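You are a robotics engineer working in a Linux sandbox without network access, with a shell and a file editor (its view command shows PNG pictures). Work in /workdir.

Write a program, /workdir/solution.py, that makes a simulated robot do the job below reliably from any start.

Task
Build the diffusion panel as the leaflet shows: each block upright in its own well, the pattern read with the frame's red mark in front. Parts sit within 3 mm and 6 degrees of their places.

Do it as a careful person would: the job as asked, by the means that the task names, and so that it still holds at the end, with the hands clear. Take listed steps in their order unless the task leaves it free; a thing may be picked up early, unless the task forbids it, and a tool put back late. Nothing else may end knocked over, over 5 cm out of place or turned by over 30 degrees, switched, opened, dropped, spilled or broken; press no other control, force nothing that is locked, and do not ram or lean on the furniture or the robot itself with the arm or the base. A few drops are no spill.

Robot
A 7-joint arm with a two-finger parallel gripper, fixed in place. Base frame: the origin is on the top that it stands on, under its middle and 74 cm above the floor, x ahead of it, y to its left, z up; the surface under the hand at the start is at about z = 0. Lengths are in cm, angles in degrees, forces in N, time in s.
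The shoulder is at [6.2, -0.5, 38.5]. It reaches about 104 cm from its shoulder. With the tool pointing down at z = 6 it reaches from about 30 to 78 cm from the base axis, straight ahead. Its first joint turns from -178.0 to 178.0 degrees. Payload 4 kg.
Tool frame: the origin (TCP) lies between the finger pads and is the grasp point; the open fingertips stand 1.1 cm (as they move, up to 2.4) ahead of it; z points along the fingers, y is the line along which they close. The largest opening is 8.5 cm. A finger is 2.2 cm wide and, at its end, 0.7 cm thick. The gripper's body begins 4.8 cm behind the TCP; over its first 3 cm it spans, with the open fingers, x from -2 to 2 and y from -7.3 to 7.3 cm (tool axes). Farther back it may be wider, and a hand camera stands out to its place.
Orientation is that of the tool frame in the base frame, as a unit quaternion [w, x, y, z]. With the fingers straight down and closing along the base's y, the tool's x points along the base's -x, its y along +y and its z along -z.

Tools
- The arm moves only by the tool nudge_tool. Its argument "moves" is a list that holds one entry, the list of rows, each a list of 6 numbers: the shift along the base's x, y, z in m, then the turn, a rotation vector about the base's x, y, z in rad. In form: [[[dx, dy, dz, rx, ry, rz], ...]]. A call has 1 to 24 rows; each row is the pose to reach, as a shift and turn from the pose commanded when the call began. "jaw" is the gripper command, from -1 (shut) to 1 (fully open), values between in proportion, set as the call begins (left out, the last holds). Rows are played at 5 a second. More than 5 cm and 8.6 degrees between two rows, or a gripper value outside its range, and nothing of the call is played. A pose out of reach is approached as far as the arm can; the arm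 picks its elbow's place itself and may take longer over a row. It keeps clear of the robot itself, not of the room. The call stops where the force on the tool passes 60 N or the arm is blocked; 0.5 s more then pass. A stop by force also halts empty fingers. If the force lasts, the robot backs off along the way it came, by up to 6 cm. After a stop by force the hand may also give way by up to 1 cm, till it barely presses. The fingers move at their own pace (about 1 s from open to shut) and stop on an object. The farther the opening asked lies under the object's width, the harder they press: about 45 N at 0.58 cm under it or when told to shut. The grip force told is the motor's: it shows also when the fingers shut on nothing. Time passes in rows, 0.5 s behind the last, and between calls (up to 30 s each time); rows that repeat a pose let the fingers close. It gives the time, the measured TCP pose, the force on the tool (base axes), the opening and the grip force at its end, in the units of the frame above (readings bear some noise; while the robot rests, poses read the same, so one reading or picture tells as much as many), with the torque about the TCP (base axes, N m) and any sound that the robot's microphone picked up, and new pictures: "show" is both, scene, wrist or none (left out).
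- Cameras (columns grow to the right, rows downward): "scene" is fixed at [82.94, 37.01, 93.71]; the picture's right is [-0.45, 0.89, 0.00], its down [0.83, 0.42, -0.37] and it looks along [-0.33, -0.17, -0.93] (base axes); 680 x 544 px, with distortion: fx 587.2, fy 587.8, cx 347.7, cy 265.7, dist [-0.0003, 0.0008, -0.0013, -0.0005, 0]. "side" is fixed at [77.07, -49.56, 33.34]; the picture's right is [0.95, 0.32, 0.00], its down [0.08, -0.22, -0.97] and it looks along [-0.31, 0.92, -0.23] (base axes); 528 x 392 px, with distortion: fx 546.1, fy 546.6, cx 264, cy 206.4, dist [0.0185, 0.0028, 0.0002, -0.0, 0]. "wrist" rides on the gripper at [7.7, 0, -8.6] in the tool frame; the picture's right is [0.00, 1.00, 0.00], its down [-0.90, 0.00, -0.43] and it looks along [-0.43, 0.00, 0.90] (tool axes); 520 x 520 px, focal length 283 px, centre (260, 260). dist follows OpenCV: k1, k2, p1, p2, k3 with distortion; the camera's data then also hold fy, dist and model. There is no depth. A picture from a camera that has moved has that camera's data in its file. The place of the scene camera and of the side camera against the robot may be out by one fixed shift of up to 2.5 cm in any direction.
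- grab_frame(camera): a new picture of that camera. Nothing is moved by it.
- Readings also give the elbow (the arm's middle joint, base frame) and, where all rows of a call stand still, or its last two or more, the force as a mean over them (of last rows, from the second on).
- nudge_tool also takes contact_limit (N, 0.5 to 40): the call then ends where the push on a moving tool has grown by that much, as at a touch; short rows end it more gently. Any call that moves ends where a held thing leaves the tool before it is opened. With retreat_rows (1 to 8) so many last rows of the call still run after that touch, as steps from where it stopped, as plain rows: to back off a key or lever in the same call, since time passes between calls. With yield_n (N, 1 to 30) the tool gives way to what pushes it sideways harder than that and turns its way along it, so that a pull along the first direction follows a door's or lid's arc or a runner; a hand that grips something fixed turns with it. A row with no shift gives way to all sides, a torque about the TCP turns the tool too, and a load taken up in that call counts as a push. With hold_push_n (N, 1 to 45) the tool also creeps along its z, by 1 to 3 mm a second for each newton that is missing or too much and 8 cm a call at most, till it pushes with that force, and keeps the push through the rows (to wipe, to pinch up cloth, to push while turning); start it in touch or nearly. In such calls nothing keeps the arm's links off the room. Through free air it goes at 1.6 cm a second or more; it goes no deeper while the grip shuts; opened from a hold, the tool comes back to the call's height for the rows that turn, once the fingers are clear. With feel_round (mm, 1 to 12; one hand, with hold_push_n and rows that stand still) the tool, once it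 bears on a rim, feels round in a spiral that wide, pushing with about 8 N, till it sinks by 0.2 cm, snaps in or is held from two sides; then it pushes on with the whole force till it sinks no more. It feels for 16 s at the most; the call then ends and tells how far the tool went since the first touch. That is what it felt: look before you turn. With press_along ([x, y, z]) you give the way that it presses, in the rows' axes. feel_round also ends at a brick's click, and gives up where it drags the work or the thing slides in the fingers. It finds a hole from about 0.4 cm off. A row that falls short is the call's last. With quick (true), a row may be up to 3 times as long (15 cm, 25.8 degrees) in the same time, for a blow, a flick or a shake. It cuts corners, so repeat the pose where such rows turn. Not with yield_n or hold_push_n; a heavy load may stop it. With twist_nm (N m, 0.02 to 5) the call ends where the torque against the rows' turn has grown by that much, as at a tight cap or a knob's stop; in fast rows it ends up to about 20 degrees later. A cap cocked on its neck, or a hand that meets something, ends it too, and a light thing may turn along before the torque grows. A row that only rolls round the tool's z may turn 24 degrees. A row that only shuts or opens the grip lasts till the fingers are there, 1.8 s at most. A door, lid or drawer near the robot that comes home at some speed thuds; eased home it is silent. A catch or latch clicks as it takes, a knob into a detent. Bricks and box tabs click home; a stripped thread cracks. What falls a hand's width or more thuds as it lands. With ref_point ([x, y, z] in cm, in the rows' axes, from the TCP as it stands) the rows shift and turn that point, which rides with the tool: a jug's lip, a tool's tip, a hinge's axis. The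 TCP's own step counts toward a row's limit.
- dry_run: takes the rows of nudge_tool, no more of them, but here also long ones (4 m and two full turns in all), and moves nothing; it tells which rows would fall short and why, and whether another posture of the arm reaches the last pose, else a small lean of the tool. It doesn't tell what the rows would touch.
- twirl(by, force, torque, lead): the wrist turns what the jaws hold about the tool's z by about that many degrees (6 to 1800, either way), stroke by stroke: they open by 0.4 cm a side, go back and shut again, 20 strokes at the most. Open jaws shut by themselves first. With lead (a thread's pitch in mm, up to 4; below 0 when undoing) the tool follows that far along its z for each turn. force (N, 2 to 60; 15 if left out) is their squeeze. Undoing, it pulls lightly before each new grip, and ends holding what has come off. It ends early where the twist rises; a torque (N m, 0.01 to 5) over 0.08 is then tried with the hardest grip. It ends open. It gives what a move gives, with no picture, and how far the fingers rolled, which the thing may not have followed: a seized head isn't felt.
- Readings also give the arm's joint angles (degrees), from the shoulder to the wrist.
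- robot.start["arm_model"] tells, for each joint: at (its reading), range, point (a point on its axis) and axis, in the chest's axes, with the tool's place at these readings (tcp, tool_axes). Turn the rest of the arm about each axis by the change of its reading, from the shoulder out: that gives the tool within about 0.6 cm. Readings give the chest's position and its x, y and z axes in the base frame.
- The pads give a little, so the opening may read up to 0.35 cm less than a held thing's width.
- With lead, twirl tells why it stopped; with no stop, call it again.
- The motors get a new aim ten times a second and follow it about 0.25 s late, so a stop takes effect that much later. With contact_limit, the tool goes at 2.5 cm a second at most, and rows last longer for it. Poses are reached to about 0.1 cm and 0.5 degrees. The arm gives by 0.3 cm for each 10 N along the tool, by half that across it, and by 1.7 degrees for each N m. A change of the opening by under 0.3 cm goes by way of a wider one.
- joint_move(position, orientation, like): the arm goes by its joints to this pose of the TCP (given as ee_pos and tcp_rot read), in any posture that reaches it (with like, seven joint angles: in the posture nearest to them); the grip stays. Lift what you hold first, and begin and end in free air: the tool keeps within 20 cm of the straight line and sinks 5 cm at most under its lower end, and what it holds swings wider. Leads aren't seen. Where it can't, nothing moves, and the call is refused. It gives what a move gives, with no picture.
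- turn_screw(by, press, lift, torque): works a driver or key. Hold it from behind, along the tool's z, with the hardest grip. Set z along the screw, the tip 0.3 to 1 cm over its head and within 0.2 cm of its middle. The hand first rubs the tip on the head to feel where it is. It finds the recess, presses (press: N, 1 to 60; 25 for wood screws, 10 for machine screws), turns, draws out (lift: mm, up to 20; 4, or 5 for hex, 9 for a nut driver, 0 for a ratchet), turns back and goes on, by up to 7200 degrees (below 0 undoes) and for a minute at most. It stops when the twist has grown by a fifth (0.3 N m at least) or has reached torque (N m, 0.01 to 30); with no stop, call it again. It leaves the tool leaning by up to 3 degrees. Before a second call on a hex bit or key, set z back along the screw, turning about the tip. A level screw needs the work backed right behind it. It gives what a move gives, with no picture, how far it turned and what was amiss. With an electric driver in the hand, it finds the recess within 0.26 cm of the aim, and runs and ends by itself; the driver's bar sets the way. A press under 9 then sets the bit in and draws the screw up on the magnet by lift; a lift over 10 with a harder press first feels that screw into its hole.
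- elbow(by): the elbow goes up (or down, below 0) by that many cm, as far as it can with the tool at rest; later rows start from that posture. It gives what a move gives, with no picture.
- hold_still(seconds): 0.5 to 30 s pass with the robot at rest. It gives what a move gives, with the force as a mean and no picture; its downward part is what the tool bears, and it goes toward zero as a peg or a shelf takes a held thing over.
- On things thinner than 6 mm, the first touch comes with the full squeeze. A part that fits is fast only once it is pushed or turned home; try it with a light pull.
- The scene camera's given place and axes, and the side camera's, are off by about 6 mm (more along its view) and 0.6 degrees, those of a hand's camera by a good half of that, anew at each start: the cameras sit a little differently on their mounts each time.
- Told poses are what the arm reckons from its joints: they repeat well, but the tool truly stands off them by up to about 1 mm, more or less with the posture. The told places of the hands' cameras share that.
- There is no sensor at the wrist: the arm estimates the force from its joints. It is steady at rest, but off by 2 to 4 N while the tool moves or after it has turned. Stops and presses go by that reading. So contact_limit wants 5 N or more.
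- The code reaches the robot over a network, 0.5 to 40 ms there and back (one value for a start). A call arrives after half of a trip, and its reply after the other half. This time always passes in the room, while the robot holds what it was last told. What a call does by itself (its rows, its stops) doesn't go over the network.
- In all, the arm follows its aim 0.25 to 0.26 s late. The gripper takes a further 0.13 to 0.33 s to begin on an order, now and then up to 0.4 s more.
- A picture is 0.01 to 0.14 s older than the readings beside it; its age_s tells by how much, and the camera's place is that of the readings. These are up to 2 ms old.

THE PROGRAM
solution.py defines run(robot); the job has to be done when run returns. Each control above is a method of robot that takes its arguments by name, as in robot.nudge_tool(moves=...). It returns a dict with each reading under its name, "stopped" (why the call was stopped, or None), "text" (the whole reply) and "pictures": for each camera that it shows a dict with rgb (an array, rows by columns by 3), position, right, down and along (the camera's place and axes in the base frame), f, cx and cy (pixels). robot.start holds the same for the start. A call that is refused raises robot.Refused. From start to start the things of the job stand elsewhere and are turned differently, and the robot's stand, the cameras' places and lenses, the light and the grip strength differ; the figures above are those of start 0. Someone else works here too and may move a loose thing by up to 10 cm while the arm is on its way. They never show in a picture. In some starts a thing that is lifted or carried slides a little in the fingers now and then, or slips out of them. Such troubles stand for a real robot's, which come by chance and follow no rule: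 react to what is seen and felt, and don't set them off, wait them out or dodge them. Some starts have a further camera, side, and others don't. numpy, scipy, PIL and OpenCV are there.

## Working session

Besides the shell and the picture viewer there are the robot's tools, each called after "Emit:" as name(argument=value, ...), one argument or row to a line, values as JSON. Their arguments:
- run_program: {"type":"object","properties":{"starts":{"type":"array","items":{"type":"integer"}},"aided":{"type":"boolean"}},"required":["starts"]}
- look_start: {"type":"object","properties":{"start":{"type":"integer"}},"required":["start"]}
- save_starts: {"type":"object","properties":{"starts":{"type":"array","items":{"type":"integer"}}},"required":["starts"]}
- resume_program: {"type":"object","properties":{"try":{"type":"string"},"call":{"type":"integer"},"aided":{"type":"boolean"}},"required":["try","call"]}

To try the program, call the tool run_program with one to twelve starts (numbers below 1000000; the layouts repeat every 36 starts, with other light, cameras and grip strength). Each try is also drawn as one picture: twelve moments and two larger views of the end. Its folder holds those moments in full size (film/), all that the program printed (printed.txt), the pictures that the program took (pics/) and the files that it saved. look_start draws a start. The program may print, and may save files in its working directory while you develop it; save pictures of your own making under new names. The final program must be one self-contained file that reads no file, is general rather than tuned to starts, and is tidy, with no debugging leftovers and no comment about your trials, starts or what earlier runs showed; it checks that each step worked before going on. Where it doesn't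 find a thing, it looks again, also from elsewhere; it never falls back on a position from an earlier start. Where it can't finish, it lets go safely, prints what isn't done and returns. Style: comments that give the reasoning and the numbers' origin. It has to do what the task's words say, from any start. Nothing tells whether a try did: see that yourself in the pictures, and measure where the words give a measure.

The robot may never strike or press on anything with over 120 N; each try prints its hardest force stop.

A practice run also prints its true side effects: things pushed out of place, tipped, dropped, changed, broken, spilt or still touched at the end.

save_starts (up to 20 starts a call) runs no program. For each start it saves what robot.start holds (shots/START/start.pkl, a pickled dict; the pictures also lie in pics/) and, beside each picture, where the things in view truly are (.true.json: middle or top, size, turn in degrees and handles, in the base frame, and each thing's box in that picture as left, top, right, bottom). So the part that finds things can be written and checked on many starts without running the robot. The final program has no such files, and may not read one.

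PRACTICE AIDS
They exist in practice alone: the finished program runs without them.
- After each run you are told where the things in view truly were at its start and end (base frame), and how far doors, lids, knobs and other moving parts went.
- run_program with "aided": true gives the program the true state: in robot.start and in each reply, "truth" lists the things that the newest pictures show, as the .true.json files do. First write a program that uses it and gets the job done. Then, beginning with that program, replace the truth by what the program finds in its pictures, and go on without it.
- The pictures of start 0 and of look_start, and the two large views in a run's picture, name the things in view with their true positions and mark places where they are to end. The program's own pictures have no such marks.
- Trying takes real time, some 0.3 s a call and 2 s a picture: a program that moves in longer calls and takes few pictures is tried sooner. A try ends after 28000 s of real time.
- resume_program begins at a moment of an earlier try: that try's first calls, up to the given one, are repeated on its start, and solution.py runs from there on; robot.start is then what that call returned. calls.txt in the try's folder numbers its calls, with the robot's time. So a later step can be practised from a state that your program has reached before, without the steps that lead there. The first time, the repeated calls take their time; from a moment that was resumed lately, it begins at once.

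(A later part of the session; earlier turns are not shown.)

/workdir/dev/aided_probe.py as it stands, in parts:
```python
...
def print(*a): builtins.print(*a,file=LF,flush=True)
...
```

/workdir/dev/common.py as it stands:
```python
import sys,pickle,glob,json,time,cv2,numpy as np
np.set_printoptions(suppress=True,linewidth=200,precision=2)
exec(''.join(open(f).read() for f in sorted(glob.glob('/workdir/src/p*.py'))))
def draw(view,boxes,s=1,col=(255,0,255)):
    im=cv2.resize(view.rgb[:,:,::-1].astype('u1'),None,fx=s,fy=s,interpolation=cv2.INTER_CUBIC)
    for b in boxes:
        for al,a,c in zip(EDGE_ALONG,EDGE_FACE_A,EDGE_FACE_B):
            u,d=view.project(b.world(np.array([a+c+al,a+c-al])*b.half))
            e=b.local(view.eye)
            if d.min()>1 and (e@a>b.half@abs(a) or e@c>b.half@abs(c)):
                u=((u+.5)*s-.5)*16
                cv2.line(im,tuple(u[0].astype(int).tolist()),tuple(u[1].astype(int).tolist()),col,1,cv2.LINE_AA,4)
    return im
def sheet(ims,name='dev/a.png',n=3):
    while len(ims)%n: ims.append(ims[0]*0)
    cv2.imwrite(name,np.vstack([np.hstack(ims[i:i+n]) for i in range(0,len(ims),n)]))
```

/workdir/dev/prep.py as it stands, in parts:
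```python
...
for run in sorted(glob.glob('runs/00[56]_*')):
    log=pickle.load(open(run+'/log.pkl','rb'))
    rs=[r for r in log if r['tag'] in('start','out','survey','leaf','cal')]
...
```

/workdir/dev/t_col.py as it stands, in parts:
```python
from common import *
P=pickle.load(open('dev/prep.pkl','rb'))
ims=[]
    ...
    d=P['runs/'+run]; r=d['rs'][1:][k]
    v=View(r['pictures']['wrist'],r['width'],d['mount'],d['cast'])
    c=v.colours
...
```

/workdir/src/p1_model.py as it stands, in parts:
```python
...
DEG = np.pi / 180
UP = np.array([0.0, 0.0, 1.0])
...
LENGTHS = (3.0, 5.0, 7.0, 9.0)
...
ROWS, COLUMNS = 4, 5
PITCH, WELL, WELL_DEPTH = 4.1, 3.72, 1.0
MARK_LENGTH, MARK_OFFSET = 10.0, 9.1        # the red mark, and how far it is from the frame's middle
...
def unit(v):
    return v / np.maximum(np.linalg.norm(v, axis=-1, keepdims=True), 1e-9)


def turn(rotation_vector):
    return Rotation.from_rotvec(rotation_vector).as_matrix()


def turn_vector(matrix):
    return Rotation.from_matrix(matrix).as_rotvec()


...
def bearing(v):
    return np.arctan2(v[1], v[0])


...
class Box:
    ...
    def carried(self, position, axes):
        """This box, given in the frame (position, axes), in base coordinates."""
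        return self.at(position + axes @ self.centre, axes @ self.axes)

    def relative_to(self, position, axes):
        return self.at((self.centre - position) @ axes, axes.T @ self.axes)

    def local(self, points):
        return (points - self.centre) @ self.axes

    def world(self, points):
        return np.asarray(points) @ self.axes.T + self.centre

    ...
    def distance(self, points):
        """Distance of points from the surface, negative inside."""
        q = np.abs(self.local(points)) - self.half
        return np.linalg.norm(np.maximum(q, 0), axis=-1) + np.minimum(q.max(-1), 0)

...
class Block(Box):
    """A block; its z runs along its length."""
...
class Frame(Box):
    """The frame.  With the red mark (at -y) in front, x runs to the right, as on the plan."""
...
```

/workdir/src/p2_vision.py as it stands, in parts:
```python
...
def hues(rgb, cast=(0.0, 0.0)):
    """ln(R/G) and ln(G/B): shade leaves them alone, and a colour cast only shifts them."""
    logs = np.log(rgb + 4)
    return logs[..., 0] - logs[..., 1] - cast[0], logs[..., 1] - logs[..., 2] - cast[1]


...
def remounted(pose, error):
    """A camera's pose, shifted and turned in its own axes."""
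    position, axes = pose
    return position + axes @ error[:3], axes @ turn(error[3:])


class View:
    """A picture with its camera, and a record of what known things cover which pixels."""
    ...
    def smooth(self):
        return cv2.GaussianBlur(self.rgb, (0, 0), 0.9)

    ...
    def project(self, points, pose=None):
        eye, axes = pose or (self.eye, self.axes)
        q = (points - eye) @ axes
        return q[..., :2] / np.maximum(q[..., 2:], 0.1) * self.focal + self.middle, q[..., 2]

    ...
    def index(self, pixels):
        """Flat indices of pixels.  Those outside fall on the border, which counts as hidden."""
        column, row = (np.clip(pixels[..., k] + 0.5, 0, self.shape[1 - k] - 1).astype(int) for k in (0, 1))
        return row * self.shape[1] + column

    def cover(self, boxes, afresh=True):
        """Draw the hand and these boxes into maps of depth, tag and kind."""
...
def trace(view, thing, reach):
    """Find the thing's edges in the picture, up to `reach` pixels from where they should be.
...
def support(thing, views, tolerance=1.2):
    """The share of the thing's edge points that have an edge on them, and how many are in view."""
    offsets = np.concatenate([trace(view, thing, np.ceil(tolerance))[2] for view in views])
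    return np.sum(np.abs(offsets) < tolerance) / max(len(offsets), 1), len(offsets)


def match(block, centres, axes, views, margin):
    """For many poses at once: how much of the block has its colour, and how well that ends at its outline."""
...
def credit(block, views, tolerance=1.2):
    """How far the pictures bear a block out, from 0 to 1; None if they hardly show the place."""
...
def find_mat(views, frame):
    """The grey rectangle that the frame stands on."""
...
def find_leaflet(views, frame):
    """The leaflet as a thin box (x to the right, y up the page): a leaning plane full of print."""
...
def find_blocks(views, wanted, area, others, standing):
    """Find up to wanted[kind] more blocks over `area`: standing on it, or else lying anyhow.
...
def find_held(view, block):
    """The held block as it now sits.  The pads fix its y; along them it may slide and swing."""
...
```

View /workdir/dev/a.png

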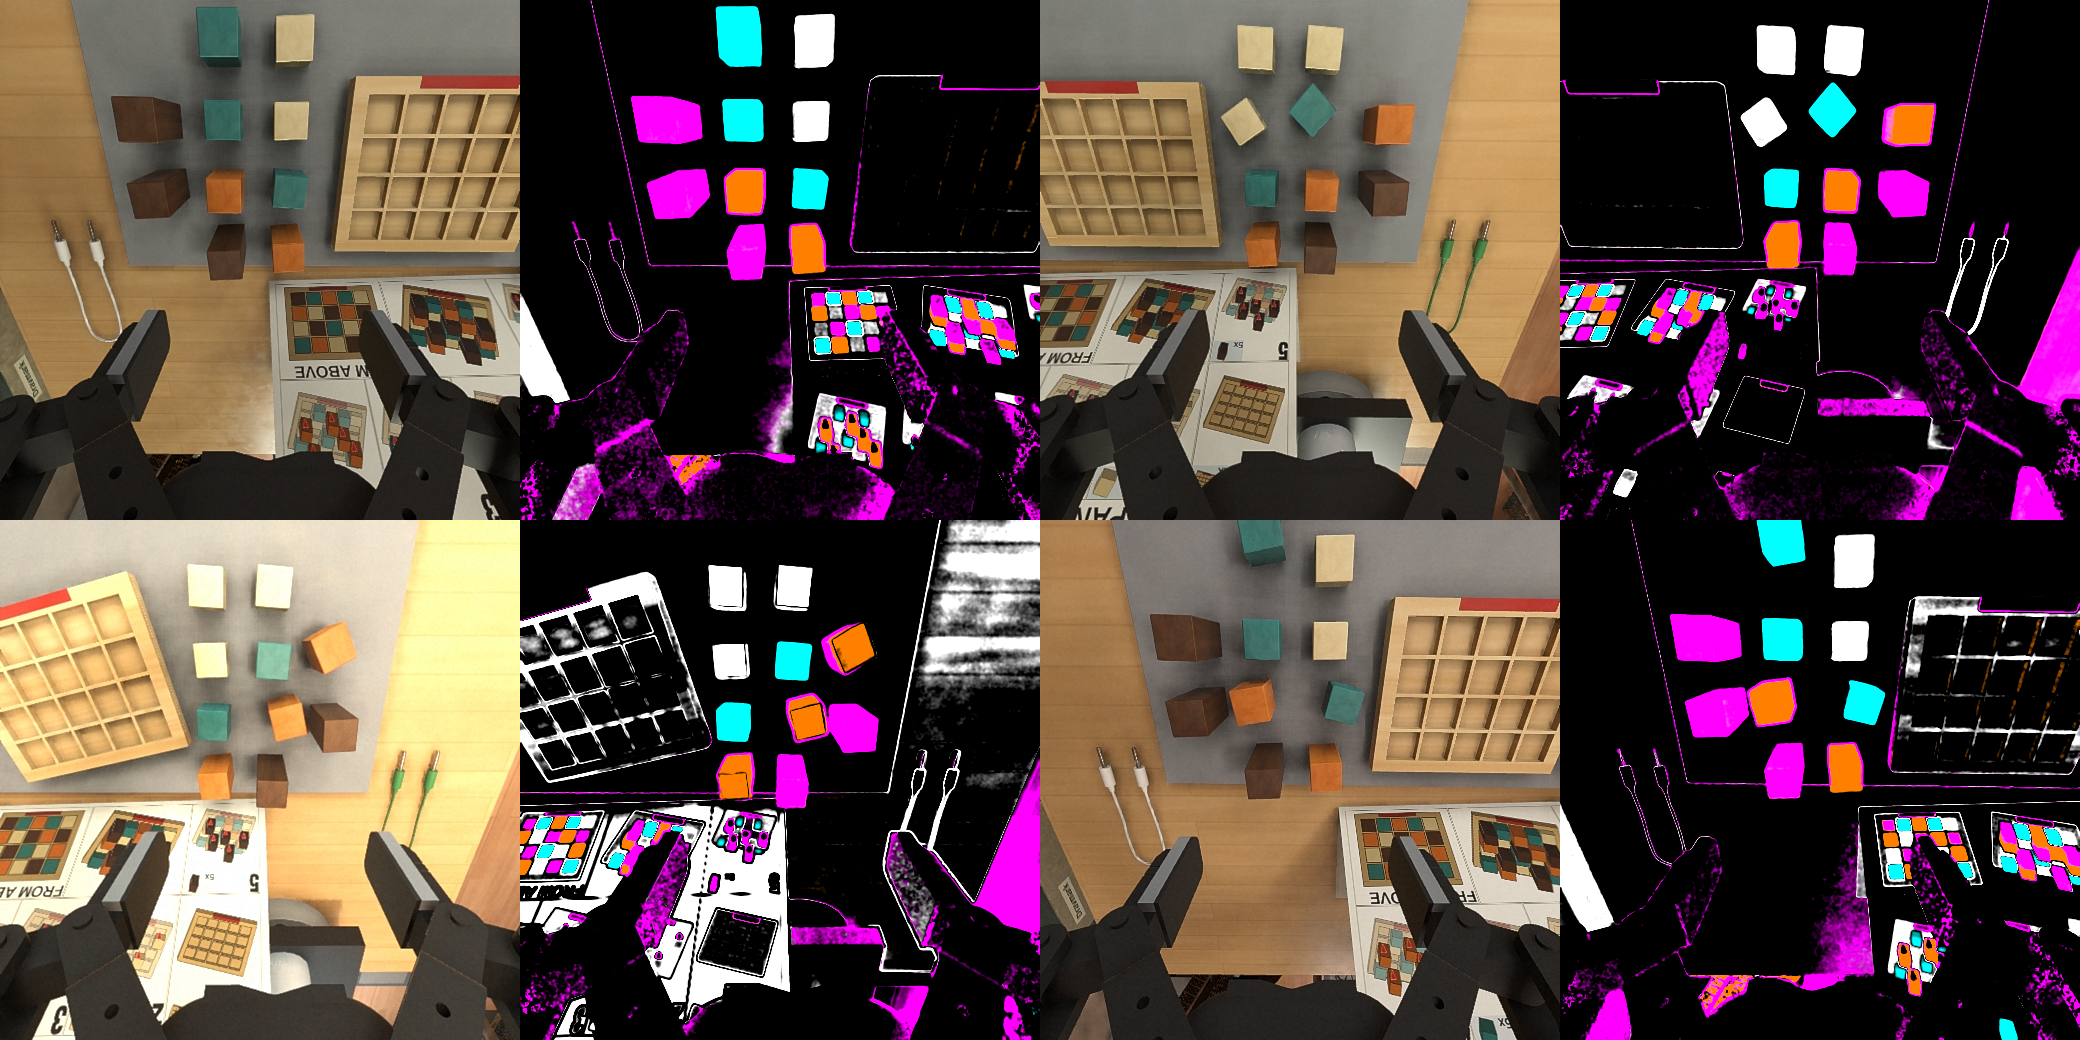

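```bash
cd /workdir && cat > dev/t_col2.py <<'E'
from common import *
P=pickle.load(open('dev/prep.pkl','rb'))
rows=[]
for run,d in P.items():
    log=pickle.load(open(run+'/log.pkl','rb')); f=Frame(*d['frame'])
    for n,r in enumerate(log):
        if 'wrist' not in r.get('pictures',{}): continue
        if n>14 and n%3: continue
        v=View(r['pictures']['wrist'],r['width'],d['mount'],d['cast'])
        bs=[Block(LENGTHS.index(x['size'][2]),x['centre'],turn(UP*x['yaw']*DEG)) for x in r['truth'] if 'block' in x['name'] and x['tilt']<2]
        v.cover(bs+[f])
        for b in bs:
            for nrm in np.vstack([np.eye(3),-np.eye(3)]):
                e=b.local(v.eye)-nrm*b.half
                c=unit(e)@nrm
                if c<.15: continue
                pts=b.world((np.random.uniform(-.6,.6,(6,3))*(1-abs(nrm))+nrm)*b.half)
                u,dp=v.project(pts); i=v.index(u); ok=v.tag.ravel()[i]==b.tag
                for rgb in v.smooth.reshape(-1,3)[i[ok]]:
                    rows.append([b.kind,*hues(rgb,v.cast),*rgb,c,nrm[2],int(run.split('start')[1])])
rows=np.array(rows); np.save('dev/cols.npy',rows); print(len(rows))
E
python3 dev/t_col2.py; cat > dev/t_col3.py <<'E'
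from common import *
R=np.load('dev/cols.npy'); np.random.shuffle(R)
pal=[(0,160,0),(255,128,0),(0,128,255),(160,0,160)]
def plot(x,y,xr,yr,k):
    im=np.full((800,800,3),255,'u1')
    for t in np.arange(np.ceil(xr[0]*10),xr[1]*10)/10:
        u=int((t-xr[0])/(xr[1]-xr[0])*800); im[:,u]=220; cv2.putText(im,'%.1f'%t,(u,795),0,.35,(0,0,0))
    for t in np.linspace(yr[0],yr[1],13)[1:-1]:
        u=int(800-(t-yr[0])/(yr[1]-yr[0])*800); im[u]=220; cv2.putText(im,'%.2f'%t,(0,u),0,.35,(0,0,0))
    u=((x-xr[0])/(xr[1]-xr[0])*800).astype(int).clip(0,799); v=(800-(y-yr[0])/(yr[1]-yr[0])*800).astype(int).clip(0,799)
    im[v,u]=np.array(pal)[k.astype(int)]
    return im
sheet([plot(R[:,1],R[:,2],(-.2,1),(-.1,1.1),R[:,0]),plot(R[:,2],R[:,4],(-.1,1.1),(0,264),R[:,0])],n=2)
E
python3 dev/t_col3.py
```

```text
29095
```

View /workdir/dev/a.png

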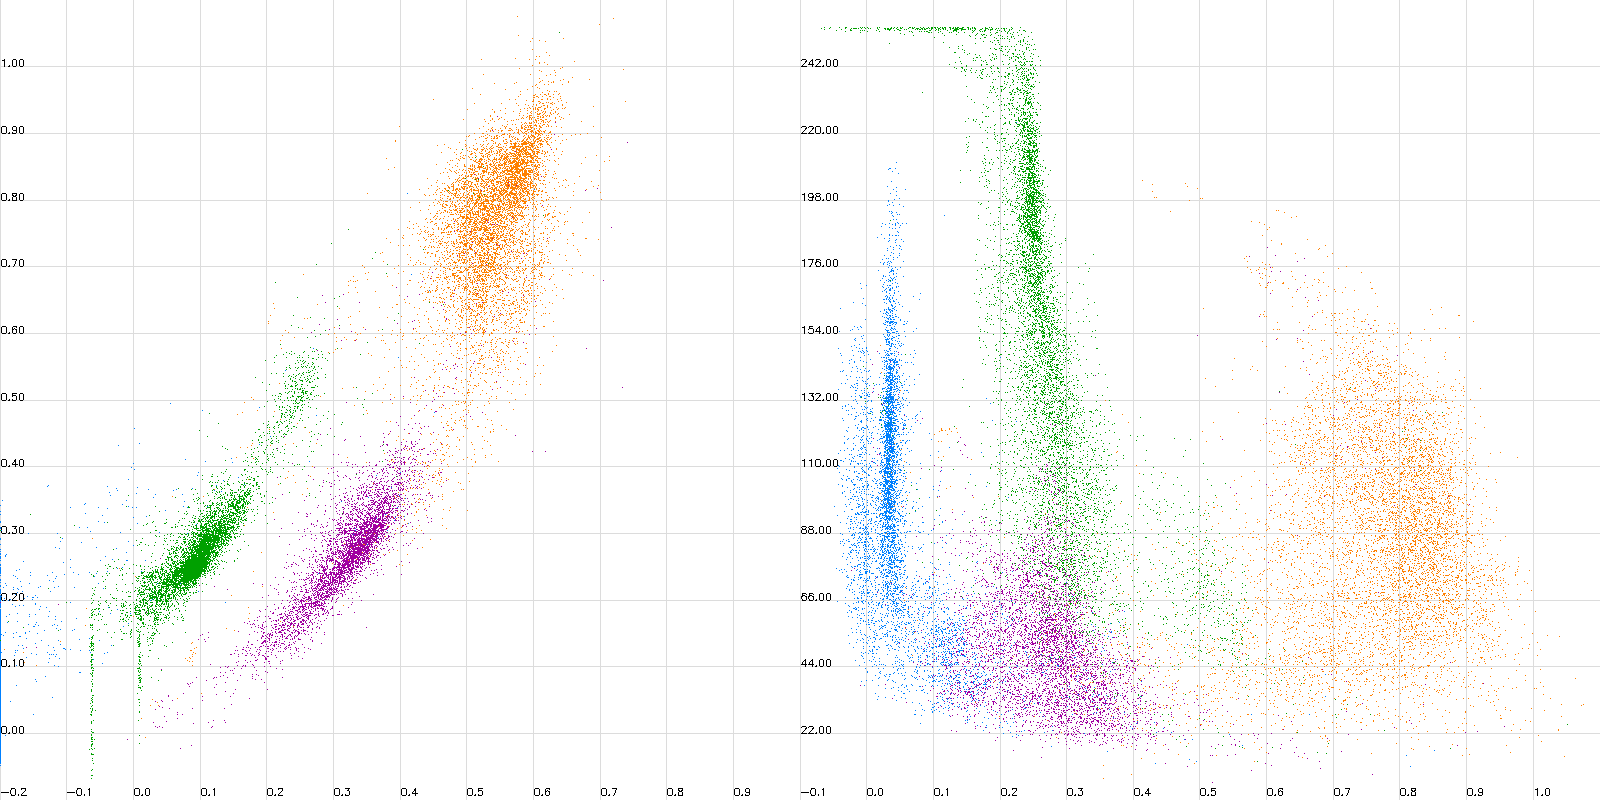

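```bash
cd /workdir && cat > dev/z.py <<'E'
from common import *
P=pickle.load(open('dev/prep.pkl','rb'))
for run in ['runs/006_start2','runs/006_start17']:
    d=P[run]
    rs=d['rs'][1:]; f=Frame(*d['frame'])
    views=[View(r['pictures']['wrist'],r['width'],d['mount'],d['cast']) for r in rs]
    leaf=find_leaflet(views[1:4],f); t=time.time()
    for v in views: v.cover([f,leaf])
    mat=find_mat(views,f)
    import common
    def cr(b,v,tol=1.2):
        c=credit(b,v,tol)
        if b.kind>=2: print(b.kind,b.centre,c,support(b,v),match(b,b.centre[None],b.axes[None],v,.4))
        return c
    common.credit=cr
    bs=find_blocks(views,[5]*4,mat,[f,leaf],True)
    print([(x['size'][2],x['centre']) for x in rs[3]['truth'] if x['size'][2]>6])
E
python3 dev/z.py
```

```text
3 [38.3   1.93  5.3 ] 0.9093406593406593 (np.float64(0.9093406593406593), 364) (array([0.85]), array([0.82]))
3 [38.26 51.98  5.28] 0.915068493150685 (np.float64(0.915068493150685), 365) (array([0.83]), array([0.8]))
3 [45.3  -5.09  5.26] 0.8378378378378378 (np.float64(0.8378378378378378), 222) (array([0.74]), array([0.66]))
3 [52.3  59.01  5.28] 0.8161764705882353 (np.float64(0.8161764705882353), 136) (array([0.75]), array([0.67]))
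3 [45.29 59.    5.28] 0.6008775959284316 (np.float64(0.764367816091954), 174) (array([0.61]), array([0.63]))
3 [67.94 38.28  5.29] 0.2763667447226388 (np.float64(0.35714285714285715), 56) (array([0.61]), array([0.15]))
3 [51.79 60.96  5.29] 0.0 (np.float64(0.20408163265306123), 49) (array([0.14]), array([0.09]))
3 [44.89 59.43  5.29] 0.16665190981145492 (np.float64(0.38011695906432746), 171) (array([0.48]), array([0.34]))
2 [38.27 44.98  4.28] 0.9786223277909739 (np.float64(0.9786223277909739), 421) (array([1.]), array([0.96]))
2 [38.29  8.91  4.31] 0.9690721649484536 (np.float64(0.9690721649484536), 388) (array([1.]), array([0.96]))
2 [45.27 51.95  4.31] 0.9272151898734177 (np.float64(0.9272151898734177), 316) (array([0.93]), array([0.86]))
2 [52.29 -5.1   4.29] 0.978021978021978 (np.float64(0.978021978021978), 182) (array([0.89]), array([0.82]))
2 [45.3   1.89  4.31] 0.95 (np.float64(0.95), 300) (array([0.93]), array([0.87]))
[(9.0, [45.3, -5.0, 5.4]), (7.0, [45.3, 52.0, 4.4]), (7.0, [38.3, 45.0, 4.4]), (9.0, [38.3, 2.0, 5.4]), (9.0, [45.3, 59.0, 5.4]), (7.0, [52.3, -5.0, 4.4]), (9.0, [52.3, 59.0, 5.4]), (7.0, [38.3, 9.0, 4.4])]
3 [38.26 52.18  5.29] 0.9318181818181818 (np.float64(0.9318181818181818), 352) (array([0.88]), array([0.84]))
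3 [38.23  2.08  5.27] 0.9010989010989011 (np.float64(0.9010989010989011), 364) (array([0.88]), array([0.82]))
3 [52.29 59.19  5.27] 0.890625 (np.float64(0.890625), 128) (array([0.77]), array([0.7]))
3 [45.32 -4.96  5.27] 0.8687782805429864 (np.float64(0.8687782805429864), 221) (array([0.8]), array([0.79]))
3 [53.09 61.31  5.29] 0.0 (np.float64(0.1875), 48) (array([0.]), array([-0.02]))
3 [45.27 59.21  5.28] 0.5447272950701876 (np.float64(0.7530120481927711), 166) (array([0.59]), array([0.6]))
3 [68.56 39.12  5.29] 0.6666666666666666 (np.float64(0.6666666666666666), 42) (array([0.92]), array([0.66]))
2 [38.28 45.14  4.31] 0.9878640776699029 (np.float64(0.9878640776699029), 412) (array([1.]), array([0.96]))
2 [38.25  9.08  4.28] 0.9822335025380711 (np.float64(0.9822335025380711), 394) (array([1.]), array([0.97]))
2 [44.15  1.36  4.26] 0.9586206896551724 (np.float64(0.9586206896551724), 290) (array([0.93]), array([0.86]))
2 [51.95 -6.65  4.29] 0.8117647058823529 (np.float64(0.8117647058823529), 170) (array([0.77]), array([0.65]))
2 [45.27 52.16  4.3 ] 0.9466666666666667 (np.float64(0.9466666666666667), 300) (array([0.93]), array([0.86]))
[(9.0, [45.3, -5.0, 5.4]), (7.0, [45.3, 52.0, 4.4]), (7.0, [38.3, 45.0, 4.4]), (9.0, [38.3, 2.0, 5.4]), (9.0, [45.3, 59.0, 5.4]), (7.0, [51.9, -6.1, 4.4]), (9.0, [52.3, 59.0, 5.4]), (7.0, [38.3, 9.0, 4.4])]
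```

```bash
cd /workdir && cat > dev/t_held.py <<'E'
from common import *
P=pickle.load(open('dev/prep.pkl','rb'))
ims=[]
for run,d in P.items():
    if len(sys.argv)>1 and run.split('start')[1] not in sys.argv[1:]: continue
    log=pickle.load(open(run+'/log.pkl','rb')); f=Frame(*d['frame']); rows=[]
    for n,r in enumerate(log):
        if r['tag']!='above' or 'wrist' not in r.get('pictures',{}): continue
        v=View(r['pictures']['wrist'],r['width'],d['mount'],d['cast'])
        T=[x for x in r['truth'] if 'block' in x['name']]
        F=[x for x in r['truth'] if 'frame' in x['name']][0]
        bs=[Block(LENGTHS.index(x['size'][2]),x['centre'],turn(UP*x['yaw']*DEG)) for x in T]
        tb=min(bs,key=lambda b:np.linalg.norm(b.centre[:2]-r['ee_pos'][:2])); bs.remove(tb)
        g=Block(tb.kind,(0,0,tb.half[2]+.82),np.eye(3)).carried(*v.tool)
        v.cover(bs+[f]); h=find_held(v,g)
        if h is None: print('none',n); ims.append(draw(v,[g])); continue
        v.cover(bs+[f,h])
        f2=fit(f,[v],np.array([.15,.15,.1,.002,.002,.01]),(5,3,2)); s=support(f2,[v])
        foot=h.centre-UP*0+h.axes[:,2]*h.half[2]
        e=(h.centre-f2.centre)-(tb.centre-F['centre'])
        rel=h.relative_to(*v.tool)
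        rows.append([tb.kind,*e,*(f2.centre-f.centre),credit(h,[v],.9),*s,*(rel.centre-[0,0,tb.half[2]+.82]),*turn_vector(rel.axes)/DEG])
    rows=np.array(rows); print(run); 
    if len(sys.argv)>1: print(rows)
    else: print(rows.mean(0),'\n',rows.std(0))
if ims: sheet(ims[:12],n=4)
E
python3 dev/t_held.py 1 35; python3 dev/t_held.py
```

```text
runs/006_start1
[[  0.    -0.04  -0.    -0.01  -0.02   0.04  -0.     0.94   0.99  83.    -0.14   0.01   0.1   -0.     0.03  -0.05]
 [  0.    -0.1   -0.02  -0.07  -0.01   0.02   0.01   0.9    1.   152.    -0.11   0.01   0.13  -0.    -0.1   -0.01]
 [  0.    -0.11  -0.04  -0.08   0.05   0.03   0.     0.88   0.99 147.    -0.16   0.02   0.17  -0.01   0.24   0.02]
 [  0.    -0.07   0.06  -0.04  -0.     0.05   0.     0.98   0.99 157.    -0.2    0.02   0.12  -0.01   3.95   0.01]
 [  1.     0.01   0.07  -0.08  -0.     0.03   0.01   1.     0.95 111.    -0.05   0.     0.07  -0.02   2.71   0.05]
 [  1.    -0.05   0.08  -0.03  -0.     0.06  -0.01   0.93   0.97  75.    -0.08   0.     0.08   0.01   0.31  -0.07]
 [  1.    -0.04   0.09  -0.02   0.02   0.03  -0.     0.77   0.99 168.     1.11   0.01  -0.52  -0.06  -1.91   0.22]]
runs/006_start35
[[  0.    -0.07  -0.11  -0.04   0.     0.02  -0.02   0.88   0.97  92.    -0.14   0.01   0.1   -0.01  -0.09  -0.09]
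 [  0.    -0.05  -0.01  -0.08  -0.01  -0.     0.     0.86   0.99 158.    -0.15   0.01   0.53  -0.01   0.45  -0.09]
 [  0.    -0.07  -0.03  -0.01  -0.01   0.01  -0.01   0.9    0.99 145.    -0.03   0.01   0.05  -0.     0.16  -0.11]
 [  0.    -0.08  -0.06  -0.04   0.01  -0.    -0.01   0.9    0.95 167.    -0.03   0.01   0.05  -0.02   0.2   -0.03]
 [  1.    -0.09  -0.03  -0.09   0.     0.01   0.01   0.92   0.98 125.    -0.04  -0.01   0.07   0.01   0.59   0.04]
 [  1.    -0.08  -0.01  -0.02   0.01   0.01  -0.     0.8    0.97  94.    -0.12   0.     0.11   0.02   0.27  -0.1 ]
 [  1.    -0.06  -0.01  -0.08  -0.     0.01  -0.01   0.97   0.99 170.    -0.08  -0.     0.46  -0.01  -0.1    0.07]
 [  2.    -0.1   -0.04  -0.04   0.02  -0.    -0.01   0.91   0.96  90.    -0.11   0.01   0.02  -0.04   0.51   0.16]
 [  2.    -0.18  -0.11  -0.11   0.    -0.     0.02   0.99   0.96 107.    -0.16   0.02   0.12   0.01   1.75   0.13]
 [  2.    -0.14  -0.06  -0.14   0.02   0.    -0.01   0.96   0.99 106.    -0.12   0.01   0.13   0.03   0.12  -0.22]
 [  2.    -0.18  -0.03  -0.05   0.01  -0.01  -0.04   0.91   1.    96.    -0.12  -0.     0.1    0.06   0.87   0.09]
 [  3.    -0.1   -0.05  -0.05   0.01  -0.02  -0.01   0.95   1.    71.    -0.07  -0.01   0.06   0.03   0.46  -0.04]
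 [  3.     0.05  -0.01  -0.04   0.04   0.    -0.     1.     1.    59.     0.06   0.     0.06   0.01   2.9   -0.03]
 [  3.    -0.08  -0.03  -0.08   0.05   0.02  -0.01   0.82   1.    59.    -0.06  -0.02   0.07   0.14   1.38  -0.3 ]]
none 129
runs/005_start0
[  1.42  -0.14  -0.01  -0.08  -0.03  -0.01  -0.     0.91   0.99 115.83  -0.11   0.     0.26  -0.     0.32  -0.07] 
 [ 1.04  0.04  0.02  0.04  0.03  0.01  0.02  0.04  0.01 36.14  0.05  0.01  0.06  0.05  0.44  0.08]
runs/005_start4
[  1.57  -0.07   0.    -0.06   0.02  -0.03  -0.01   0.88   0.97 130.36  -0.05   0.     0.17   0.01   0.86  -0.06] 
 [ 1.18  0.06  0.03  0.05  0.03  0.02  0.02  0.07  0.02 24.45  0.06  0.01  0.03  0.04  1.36  0.09]
runs/006_start1
[  0.43  -0.06   0.03  -0.05   0.     0.04   0.     0.91   0.98 127.57   0.05   0.01   0.02  -0.01   0.75   0.02] 
 [ 0.49  0.04  0.05  0.03  0.02  0.01  0.01  0.07  0.01 34.85  0.43  0.01  0.22  0.02  1.81  0.09]
runs/006_start12
[  1.43  -0.04  -0.02  -0.03   0.01  -0.01   0.01   0.87   0.98 110.79  -0.05   0.     0.1   -0.02   0.72   0.01] 
 [ 1.12  0.06  0.03  0.04  0.03  0.02  0.01  0.04  0.02 38.51  0.06  0.01  0.05  0.04  1.23  0.16]
runs/006_start15
[  1.31  -0.1   -0.    -0.05  -0.01  -0.    -0.03   0.86   0.97 102.92  -0.08   0.03   0.1   -0.01   0.93   0.02] 
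 [ 1.07  0.05  0.03  0.05  0.02  0.02  0.01  0.06  0.02 30.57  0.06  0.01  0.05  0.04  0.99  0.11]
runs/006_start17
[  1.38  -0.1   -0.02  -0.02   0.     0.01  -0.01   0.93   0.98 107.31  -0.12  -0.01   0.24   0.03  -0.26  -0.13] 
 [ 1.15  0.08  0.04  0.04  0.03  0.02  0.01  0.05  0.02 36.58  0.1   0.01  0.11  0.05  2.5   0.13]
runs/006_start2
[  1.43  -0.1   -0.01  -0.06   0.04   0.01   0.01   0.9    0.99 111.    -0.06  -0.     0.22   0.     0.57  -0.04] 
 [ 1.12  0.04  0.03  0.04  0.03  0.01  0.01  0.05  0.01 40.8   0.04  0.01  0.08  0.04  0.87  0.15]
runs/006_start21
[  1.43  -0.09  -0.    -0.03  -0.01   0.01  -0.01   0.89   0.95 131.36  -0.07   0.01   0.08  -0.01   0.14  -0.03] 
 [ 1.12  0.05  0.03  0.03  0.01  0.01  0.02  0.03  0.06 29.42  0.1   0.01  0.21  0.05  0.55  0.12]
runs/006_start25
[  1.53  -0.05   0.03  -0.05  -0.02   0.03   0.01   0.89   0.98 110.33  -0.18   0.01   0.2   -0.04   0.     0.09] 
 [ 1.15  0.05  0.04  0.06  0.03  0.02  0.02  0.05  0.02 44.27  0.09  0.02  0.06  0.06  0.54  0.18]
runs/006_start3
[  1.31  -0.06  -0.03  -0.07  -0.01   0.02  -0.     0.88   0.98 109.23  -0.07  -0.03   0.12   0.02   0.61  -0.04] 
 [ 1.07  0.05  0.04  0.06  0.02  0.01  0.01  0.06  0.02 36.59  0.03  0.01  0.04  0.04  0.9   0.11]
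runs/006_start35
[  1.43  -0.09  -0.04  -0.06   0.01   0.    -0.01   0.91   0.98 109.93  -0.08   0.     0.14   0.02   0.68  -0.04] 
 [ 1.12  0.05  0.03  0.03  0.02  0.01  0.01  0.06  0.02 36.38  0.06  0.01  0.15  0.04  0.8   0.12]
runs/006_start7
[  1.27  -0.07   0.03  -0.08   0.02  -0.02   0.     0.86   0.96 114.55  -0.05   0.02   0.1   -0.02   0.74  -0.01] 
 [ 1.14  0.05  0.03  0.08  0.02  0.02  0.01  0.04  0.04 34.64  0.12  0.01  0.25  0.04  0.99  0.12]
```

```bash
cd /workdir && cat > dev/z.py <<'E'
from common import *
P=pickle.load(open('dev/prep.pkl','rb'))
ims=[]
for run in ['runs/006_start2','runs/006_start12']:
    d=P[run]
    log=pickle.load(open(run+'/log.pkl','rb')); f=Frame(*d['frame']); done=set()
    for n,r in enumerate(log):
        if r['tag']!='above' or 'wrist' not in r.get('pictures',{}): continue
        v=View(r['pictures']['wrist'],r['width'],d['mount'],d['cast'])
        T=[x for x in r['truth'] if 'block' in x['name']]
        bs=[Block(LENGTHS.index(x['size'][2]),x['centre'],turn(UP*x['yaw']*DEG)) for x in T]
        tb=min(bs,key=lambda b:np.linalg.norm(b.centre[:2]-r['ee_pos'][:2])); bs.remove(tb)
        if tb.kind in done: continue
        done.add(tb.kind)
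        g=Block(tb.kind,(0,0,tb.half[2]+.82),np.eye(3)).carried(*v.tool)
        v.cover(bs+[f]); h=find_held(v,g)
        s=4; im=draw(v,[],s)
        p,nr,o=trace(v,h,2); u=v.project(p)[0]
        for a in u: cv2.circle(im,tuple(np.rint((a+.5)*s-.5).astype(int).tolist()),1,(255,0,255),-1)
        ims.append(im[190*s:400*s,195*s:325*s])
sheet(ims,n=4)
E
python3 dev/z.py
```

```text
(no output)
```

View /workdir/dev/a.png

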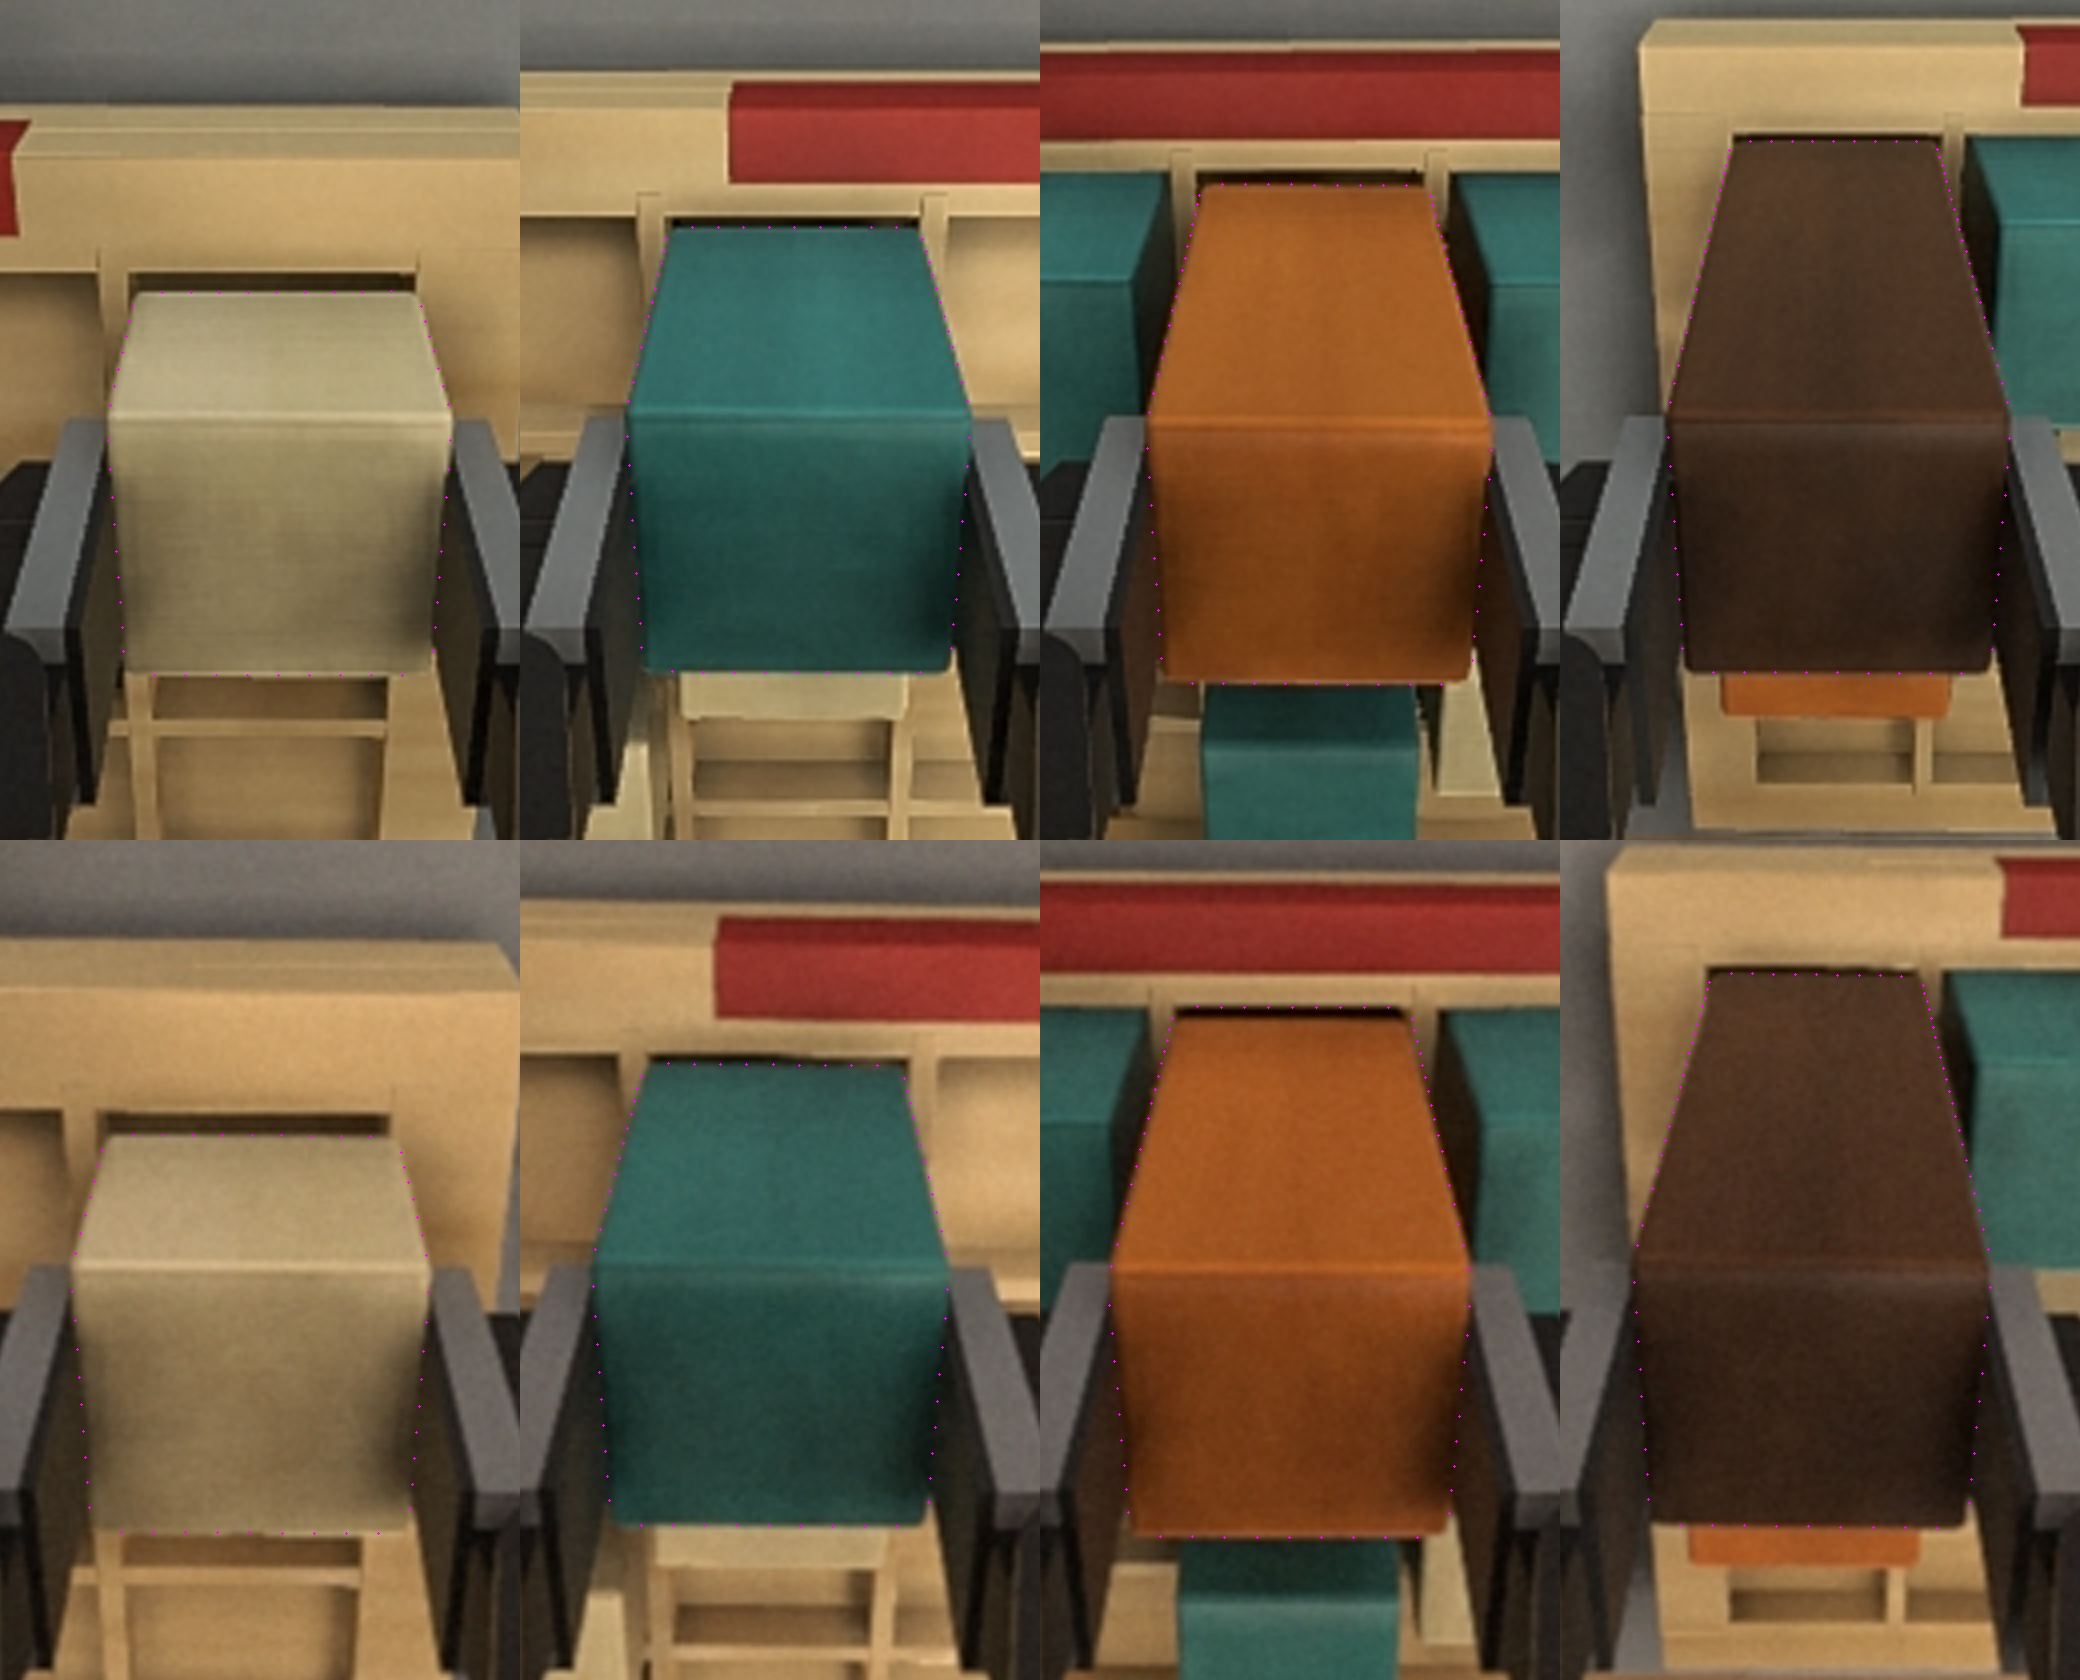

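```bash
cd /workdir && cat > dev/z.py <<'E'
from common import *
P=pickle.load(open('dev/prep.pkl','rb'))
res=[]
for run,d in P.items():
    rs=d['rs'][2:]; frame=Frame(*d['frame'])
    log=pickle.load(open(run+'/log.pkl','rb'))
    rs=rs+[r for r in log if r['tag']=='leave'][:2]+[r for r in log if r['tag']=='above'][:3]
    sight=[]
    for r in rs:
        view=View(r['pictures']['wrist'],r['width'],d['mount'],d['cast'])
        view.cover([Block(LENGTHS.index(x['size'][2]),x['centre'],turn(UP*x['yaw']*DEG)) for x in r['truth'] if 'block' in x['name']])
        own=fit(frame,[view],np.array([1,1,1,.02,.02,.05]),(5,3,2))
        p,n,o=trace(view,own,2); g=abs(o)<1
        sight.append((view,own.local(p[g]),n[g],view.project(p[g])[0]+n[g]*o[g,None]))
    exp=np.r_[[.4]*3,[.6*DEG]*3,np.tile([.04]*3+[.06*DEG]*3,len(sight))]
    f0=sight[0][0].focal
    def mis(x):
        pl=frame.at(x[:3],turn(UP*x[3])); e=(x[9:]*exp).reshape(-1,6); parts=[]
        for (v,p,n,fd),own in zip(sight,e[1:]):
            v.focal=f0*(1+x[5]/100)
            q=p.copy(); outer=(abs(p[:,:2])>frame.half[:2]-.01)
            c=np.c_[np.rint(p[:,0]/PITCH)*PITCH,(np.rint(p[:,1]/PITCH-.5)+.5)*PITCH]
            inner=~outer.any(1)
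            q[inner,:2]=(c*(1+x[4]/PITCH)+(p[:,:2]-c)*(1+x[6]/WELL))[inner]
            q[:,:2]+=outer*np.sign(p[:,:2])*x[7:9]/2
            parts.append(((v.project(pl.world(q),remounted(v.told,e[0]+own))[0]-fd)*n).sum(1)/.4)
        return np.concatenate(parts+[x[9:]])
    x=least_squares(mis,np.r_[frame.centre,bearing(frame.axes[:,0]),0,0,0,0,0,0*exp],method='lm').x
    r=np.r_[x[2]-2.15,x[4:9],x[9:12]*.4]; res.append(r); print(run,r.round(3).tolist())
print('z pitch focal% well outerx outery mount',np.mean(res,0).round(3).tolist(),np.std(res,0).round(3).tolist())
E
python3 dev/z.py
```

```text
runs/005_start0 [-0.128, 0.001, 0.24, -0.012, 0.016, 0.028, -0.115, -0.211, -0.368]
runs/005_start4 [-0.057, 0.001, -0.128, -0.0, 0.038, 0.004, -0.073, 0.161, -0.29]
runs/006_start1 [-0.044, -0.005, 0.299, -0.002, -0.038, -0.029, 0.071, 0.132, 0.136]
runs/006_start12 [-0.024, -0.002, 0.287, -0.013, 0.007, 0.021, 0.035, -0.267, -0.065]
runs/006_start15 [-0.036, -0.003, 0.358, -0.03, 0.026, 0.035, -0.096, 0.264, 0.503]
runs/006_start17 [-0.088, 0.002, 0.203, -0.001, 0.005, 0.023, 0.12, 0.02, -0.107]
runs/006_start2 [-0.089, 0.0, 0.157, -0.002, -0.006, -0.003, -0.156, -0.18, -0.43]
runs/006_start21 [0.016, -0.001, 0.053, -0.021, 0.041, 0.008, -0.029, -0.152, 0.174]
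runs/006_start25 [-0.099, -0.006, 0.188, -0.014, -0.031, -0.009, 0.256, -0.533, -0.635]
runs/006_start3 [0.017, -0.003, 0.388, -0.014, -0.001, 0.02, -0.184, -0.071, -0.246]
runs/006_start35 [-0.021, -0.004, 0.202, -0.025, 0.013, 0.028, -0.318, -0.166, -0.075]
runs/006_start7 [-0.081, -0.003, 0.212, -0.034, 0.029, 0.05, 0.122, 0.121, -0.738]
z pitch focal% well outerx outery mount [-0.053, -0.002, 0.205, -0.014, 0.008, 0.015, -0.031, -0.074, -0.178] [0.044, 0.002, 0.132, 0.011, 0.024, 0.021, 0.152, 0.214, 0.336]
```

```bash
cd /workdir && sed -i 's/4.1, 3.72, 1.0/4.1, 3.7, 1.0/' src/p1_model.py && cat > dev/z.py <<'E'
from common import *
import common
P=pickle.load(open('dev/prep.pkl','rb'))
rows=[]
for run,d in P.items():
    log=pickle.load(open(run+'/log.pkl','rb')); f=Frame(*d['frame'])
    for n,r in enumerate(log):
        if r['tag'] not in('down','close') or 'wrist' not in r.get('pictures',{}): continue
        v=View(r['pictures']['wrist'],r['width'],d['mount'],d['cast'])
        bs=[Block(LENGTHS.index(x['size'][2]),np.add(x['centre'],[0,0,f.mat_z-.9]),turn(UP*x['yaw']*DEG)) for x in r['truth'] if 'block' in x['name'] and x['tilt']<1]
        v.cover(bs+[f])
        for b in bs:
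            if np.linalg.norm(b.centre-v.eye)>18 or f.distance(b.centre)<4: continue
            b=fit(b,[v],STANDING*[1,1,.1,1,1,1])
            p,nr,o=trace(v,b,3); g=abs(o)<1.5
            if g.sum()<30: continue
            q=b.local(p[g]); e=unit(b.local(v.eye)-q)
            on=abs(q)>b.half-.2
            ee=abs(e[on]).reshape(-1,2); ang=np.arctan2(ee.min(1),ee.max(1))/DEG
            dep=v.project(p[g])[1]
            rows+=np.c_[np.full(g.sum(),b.kind),ang,o[g],o[g]*dep/v.focal,dep].tolist()
R=np.array(rows); np.set_printoptions(precision=3)
for k in range(4):
    print(k,np.array([np.median(R[(R[:,0]==k)&(R[:,1]>=a)&(R[:,1]<a+5),3]) for a in range(0,45,5)]))
    print('  px by depth',np.array([np.median(R[(R[:,0]==k)&(R[:,4]>=a)&(R[:,4]<a+3),2]) for a in range(6,21,3)]))
E
python3 dev/z.py
```

```text
0 [0.004 0.017 0.016 0.009 0.006 0.004 0.009 0.012 0.015]
  px by depth [0.229 0.28  0.254 0.16  0.361]
1 [0.009 0.004 0.008 0.016 0.003 0.007 0.008 0.014 0.015]
  px by depth [0.129 0.192 0.205 0.16  0.059]
2 [0.008 0.008 0.01  0.009 0.003 0.019 0.012 0.011 0.016]
  px by depth [0.03  0.192 0.233 0.143 0.113]
3 [0.007 0.007 0.013 0.012 0.006 0.007 0.007 0.014 0.029]
  px by depth [0.144 0.27  0.27  0.198 0.154]
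```

```bash
cd /workdir && df -h . | tail -1; du -sh runs; python3 - <<'E'
import pickle,numpy as np,glob
for s in (0,5,17,30):
    d=pickle.load(open(f'shots/{s}/start.pkl','rb'))
    if s==0: print(d.keys()); print(d['arm_model'])
    print(d['chest position'],[j['point'] for j in d['arm_model']['joints'][:2]] if 'joints' in d['arm_model'] else '')
for r in sorted(glob.glob('runs/006*'))[:4]:
    log=pickle.load(open(r+'/log.pkl','rb'))
    print(r,min(x['elbow'][2] for x in log),np.array([x['joint angles'] for x in log])[::30,2], log[20].keys() if r.endswith('t1') else '', log[13]['pictures'].keys())
E
ls runs/006_start1/pics | head -8; head -5 runs/006_start1/calls.txt
```

```text
/dev/vda        252G  3.3G   78G   4% /
1.6G	runs
dict_keys(['stopped', 'text', 'time_s', 'ee_pos', 'tcp_rot', 'force', 'moment', 'width', 'gripper_force', 'joint angles', 'elbow', 'chest position', 'chest axes', 'pictures', 'arm_model'])
{'at': [20.78, 35.4, 51.81, 88.52, -28.73, 70.23, -144.25], 'range': [[-175.0, 175.0], [-126.0, 126.0], [-175.0, 175.0], [2.0, 145.0], [-175.0, 175.0], [-117.0, 117.0], [-175.0, 175.0]], 'point': [[6.0, 0.0, -12.83], [6.19, -0.5, 0.0], [17.81, 3.23, 17.15], [29.45, 8.06, 34.01], [45.61, -2.9, 26.7], [53.71, -8.71, 23.13], [53.71, -8.75, 6.38]], 'axis': [[0.0, 0.0, 1.0], [-0.3548, 0.9349, 0.0], [-0.5415, -0.2055, -0.8152], [0.3796, 0.8054, -0.4552], [-0.7639, 0.5504, 0.337], [0.5838, 0.8119, -0.003], [0.0006, 0.0032, 1.0]], 'slides': [False, False, False, False, False, False, False], 'tcp': [53.7, -8.8, -7.82], 'tool_axes': [[-1.0, -0.0007, 0.0006], [-0.0007, 1.0, -0.0032], [-0.0006, -0.0032, -1.0]]}
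[-0.0, 0.01, 38.47] 
[-0.0, 0.01, 38.48] 
[0.0, -0.01, 38.48] 
[0.0, -0.02, 38.49] 
runs/006_start1 40.0 [-5.3 40.5 38.5 39.3 38.8] dict_keys(['stopped', 'text', 'time_s', 'ee_pos', 'tcp_rot', 'force', 'moment', 'width', 'gripper_force', 'joint angles', 'elbow', "joints allow a turn about the tool's z of", 'chest position', 'chest axes', 'truth', 'pictures', 'tag', 'cmd']) dict_keys(['wrist'])
runs/006_start12 43.1 [-7.4 61.  59.3 57.7 58.3 57. ]  dict_keys(['wrist'])
runs/006_start15 39.99 [-3.7 35.1 34.8 33.3 31.  45.7]  dict_keys(['wrist'])
runs/006_start17 43.3 [-62.  -17.3 -15.9 -13.1 -19.2 -16.6]  dict_keys(['wrist'])
000_scene.json
000_scene.png
000_side.json
000_side.png
000_wrist.json
000_wrist.png
002_scene.json
002_scene.png
1 1.3 s nudge_tool
2 6.6 s nudge_tool
3 7.7 s nudge_tool
4 9.8 s nudge_tool
5 11.8 s nudge_tool
```

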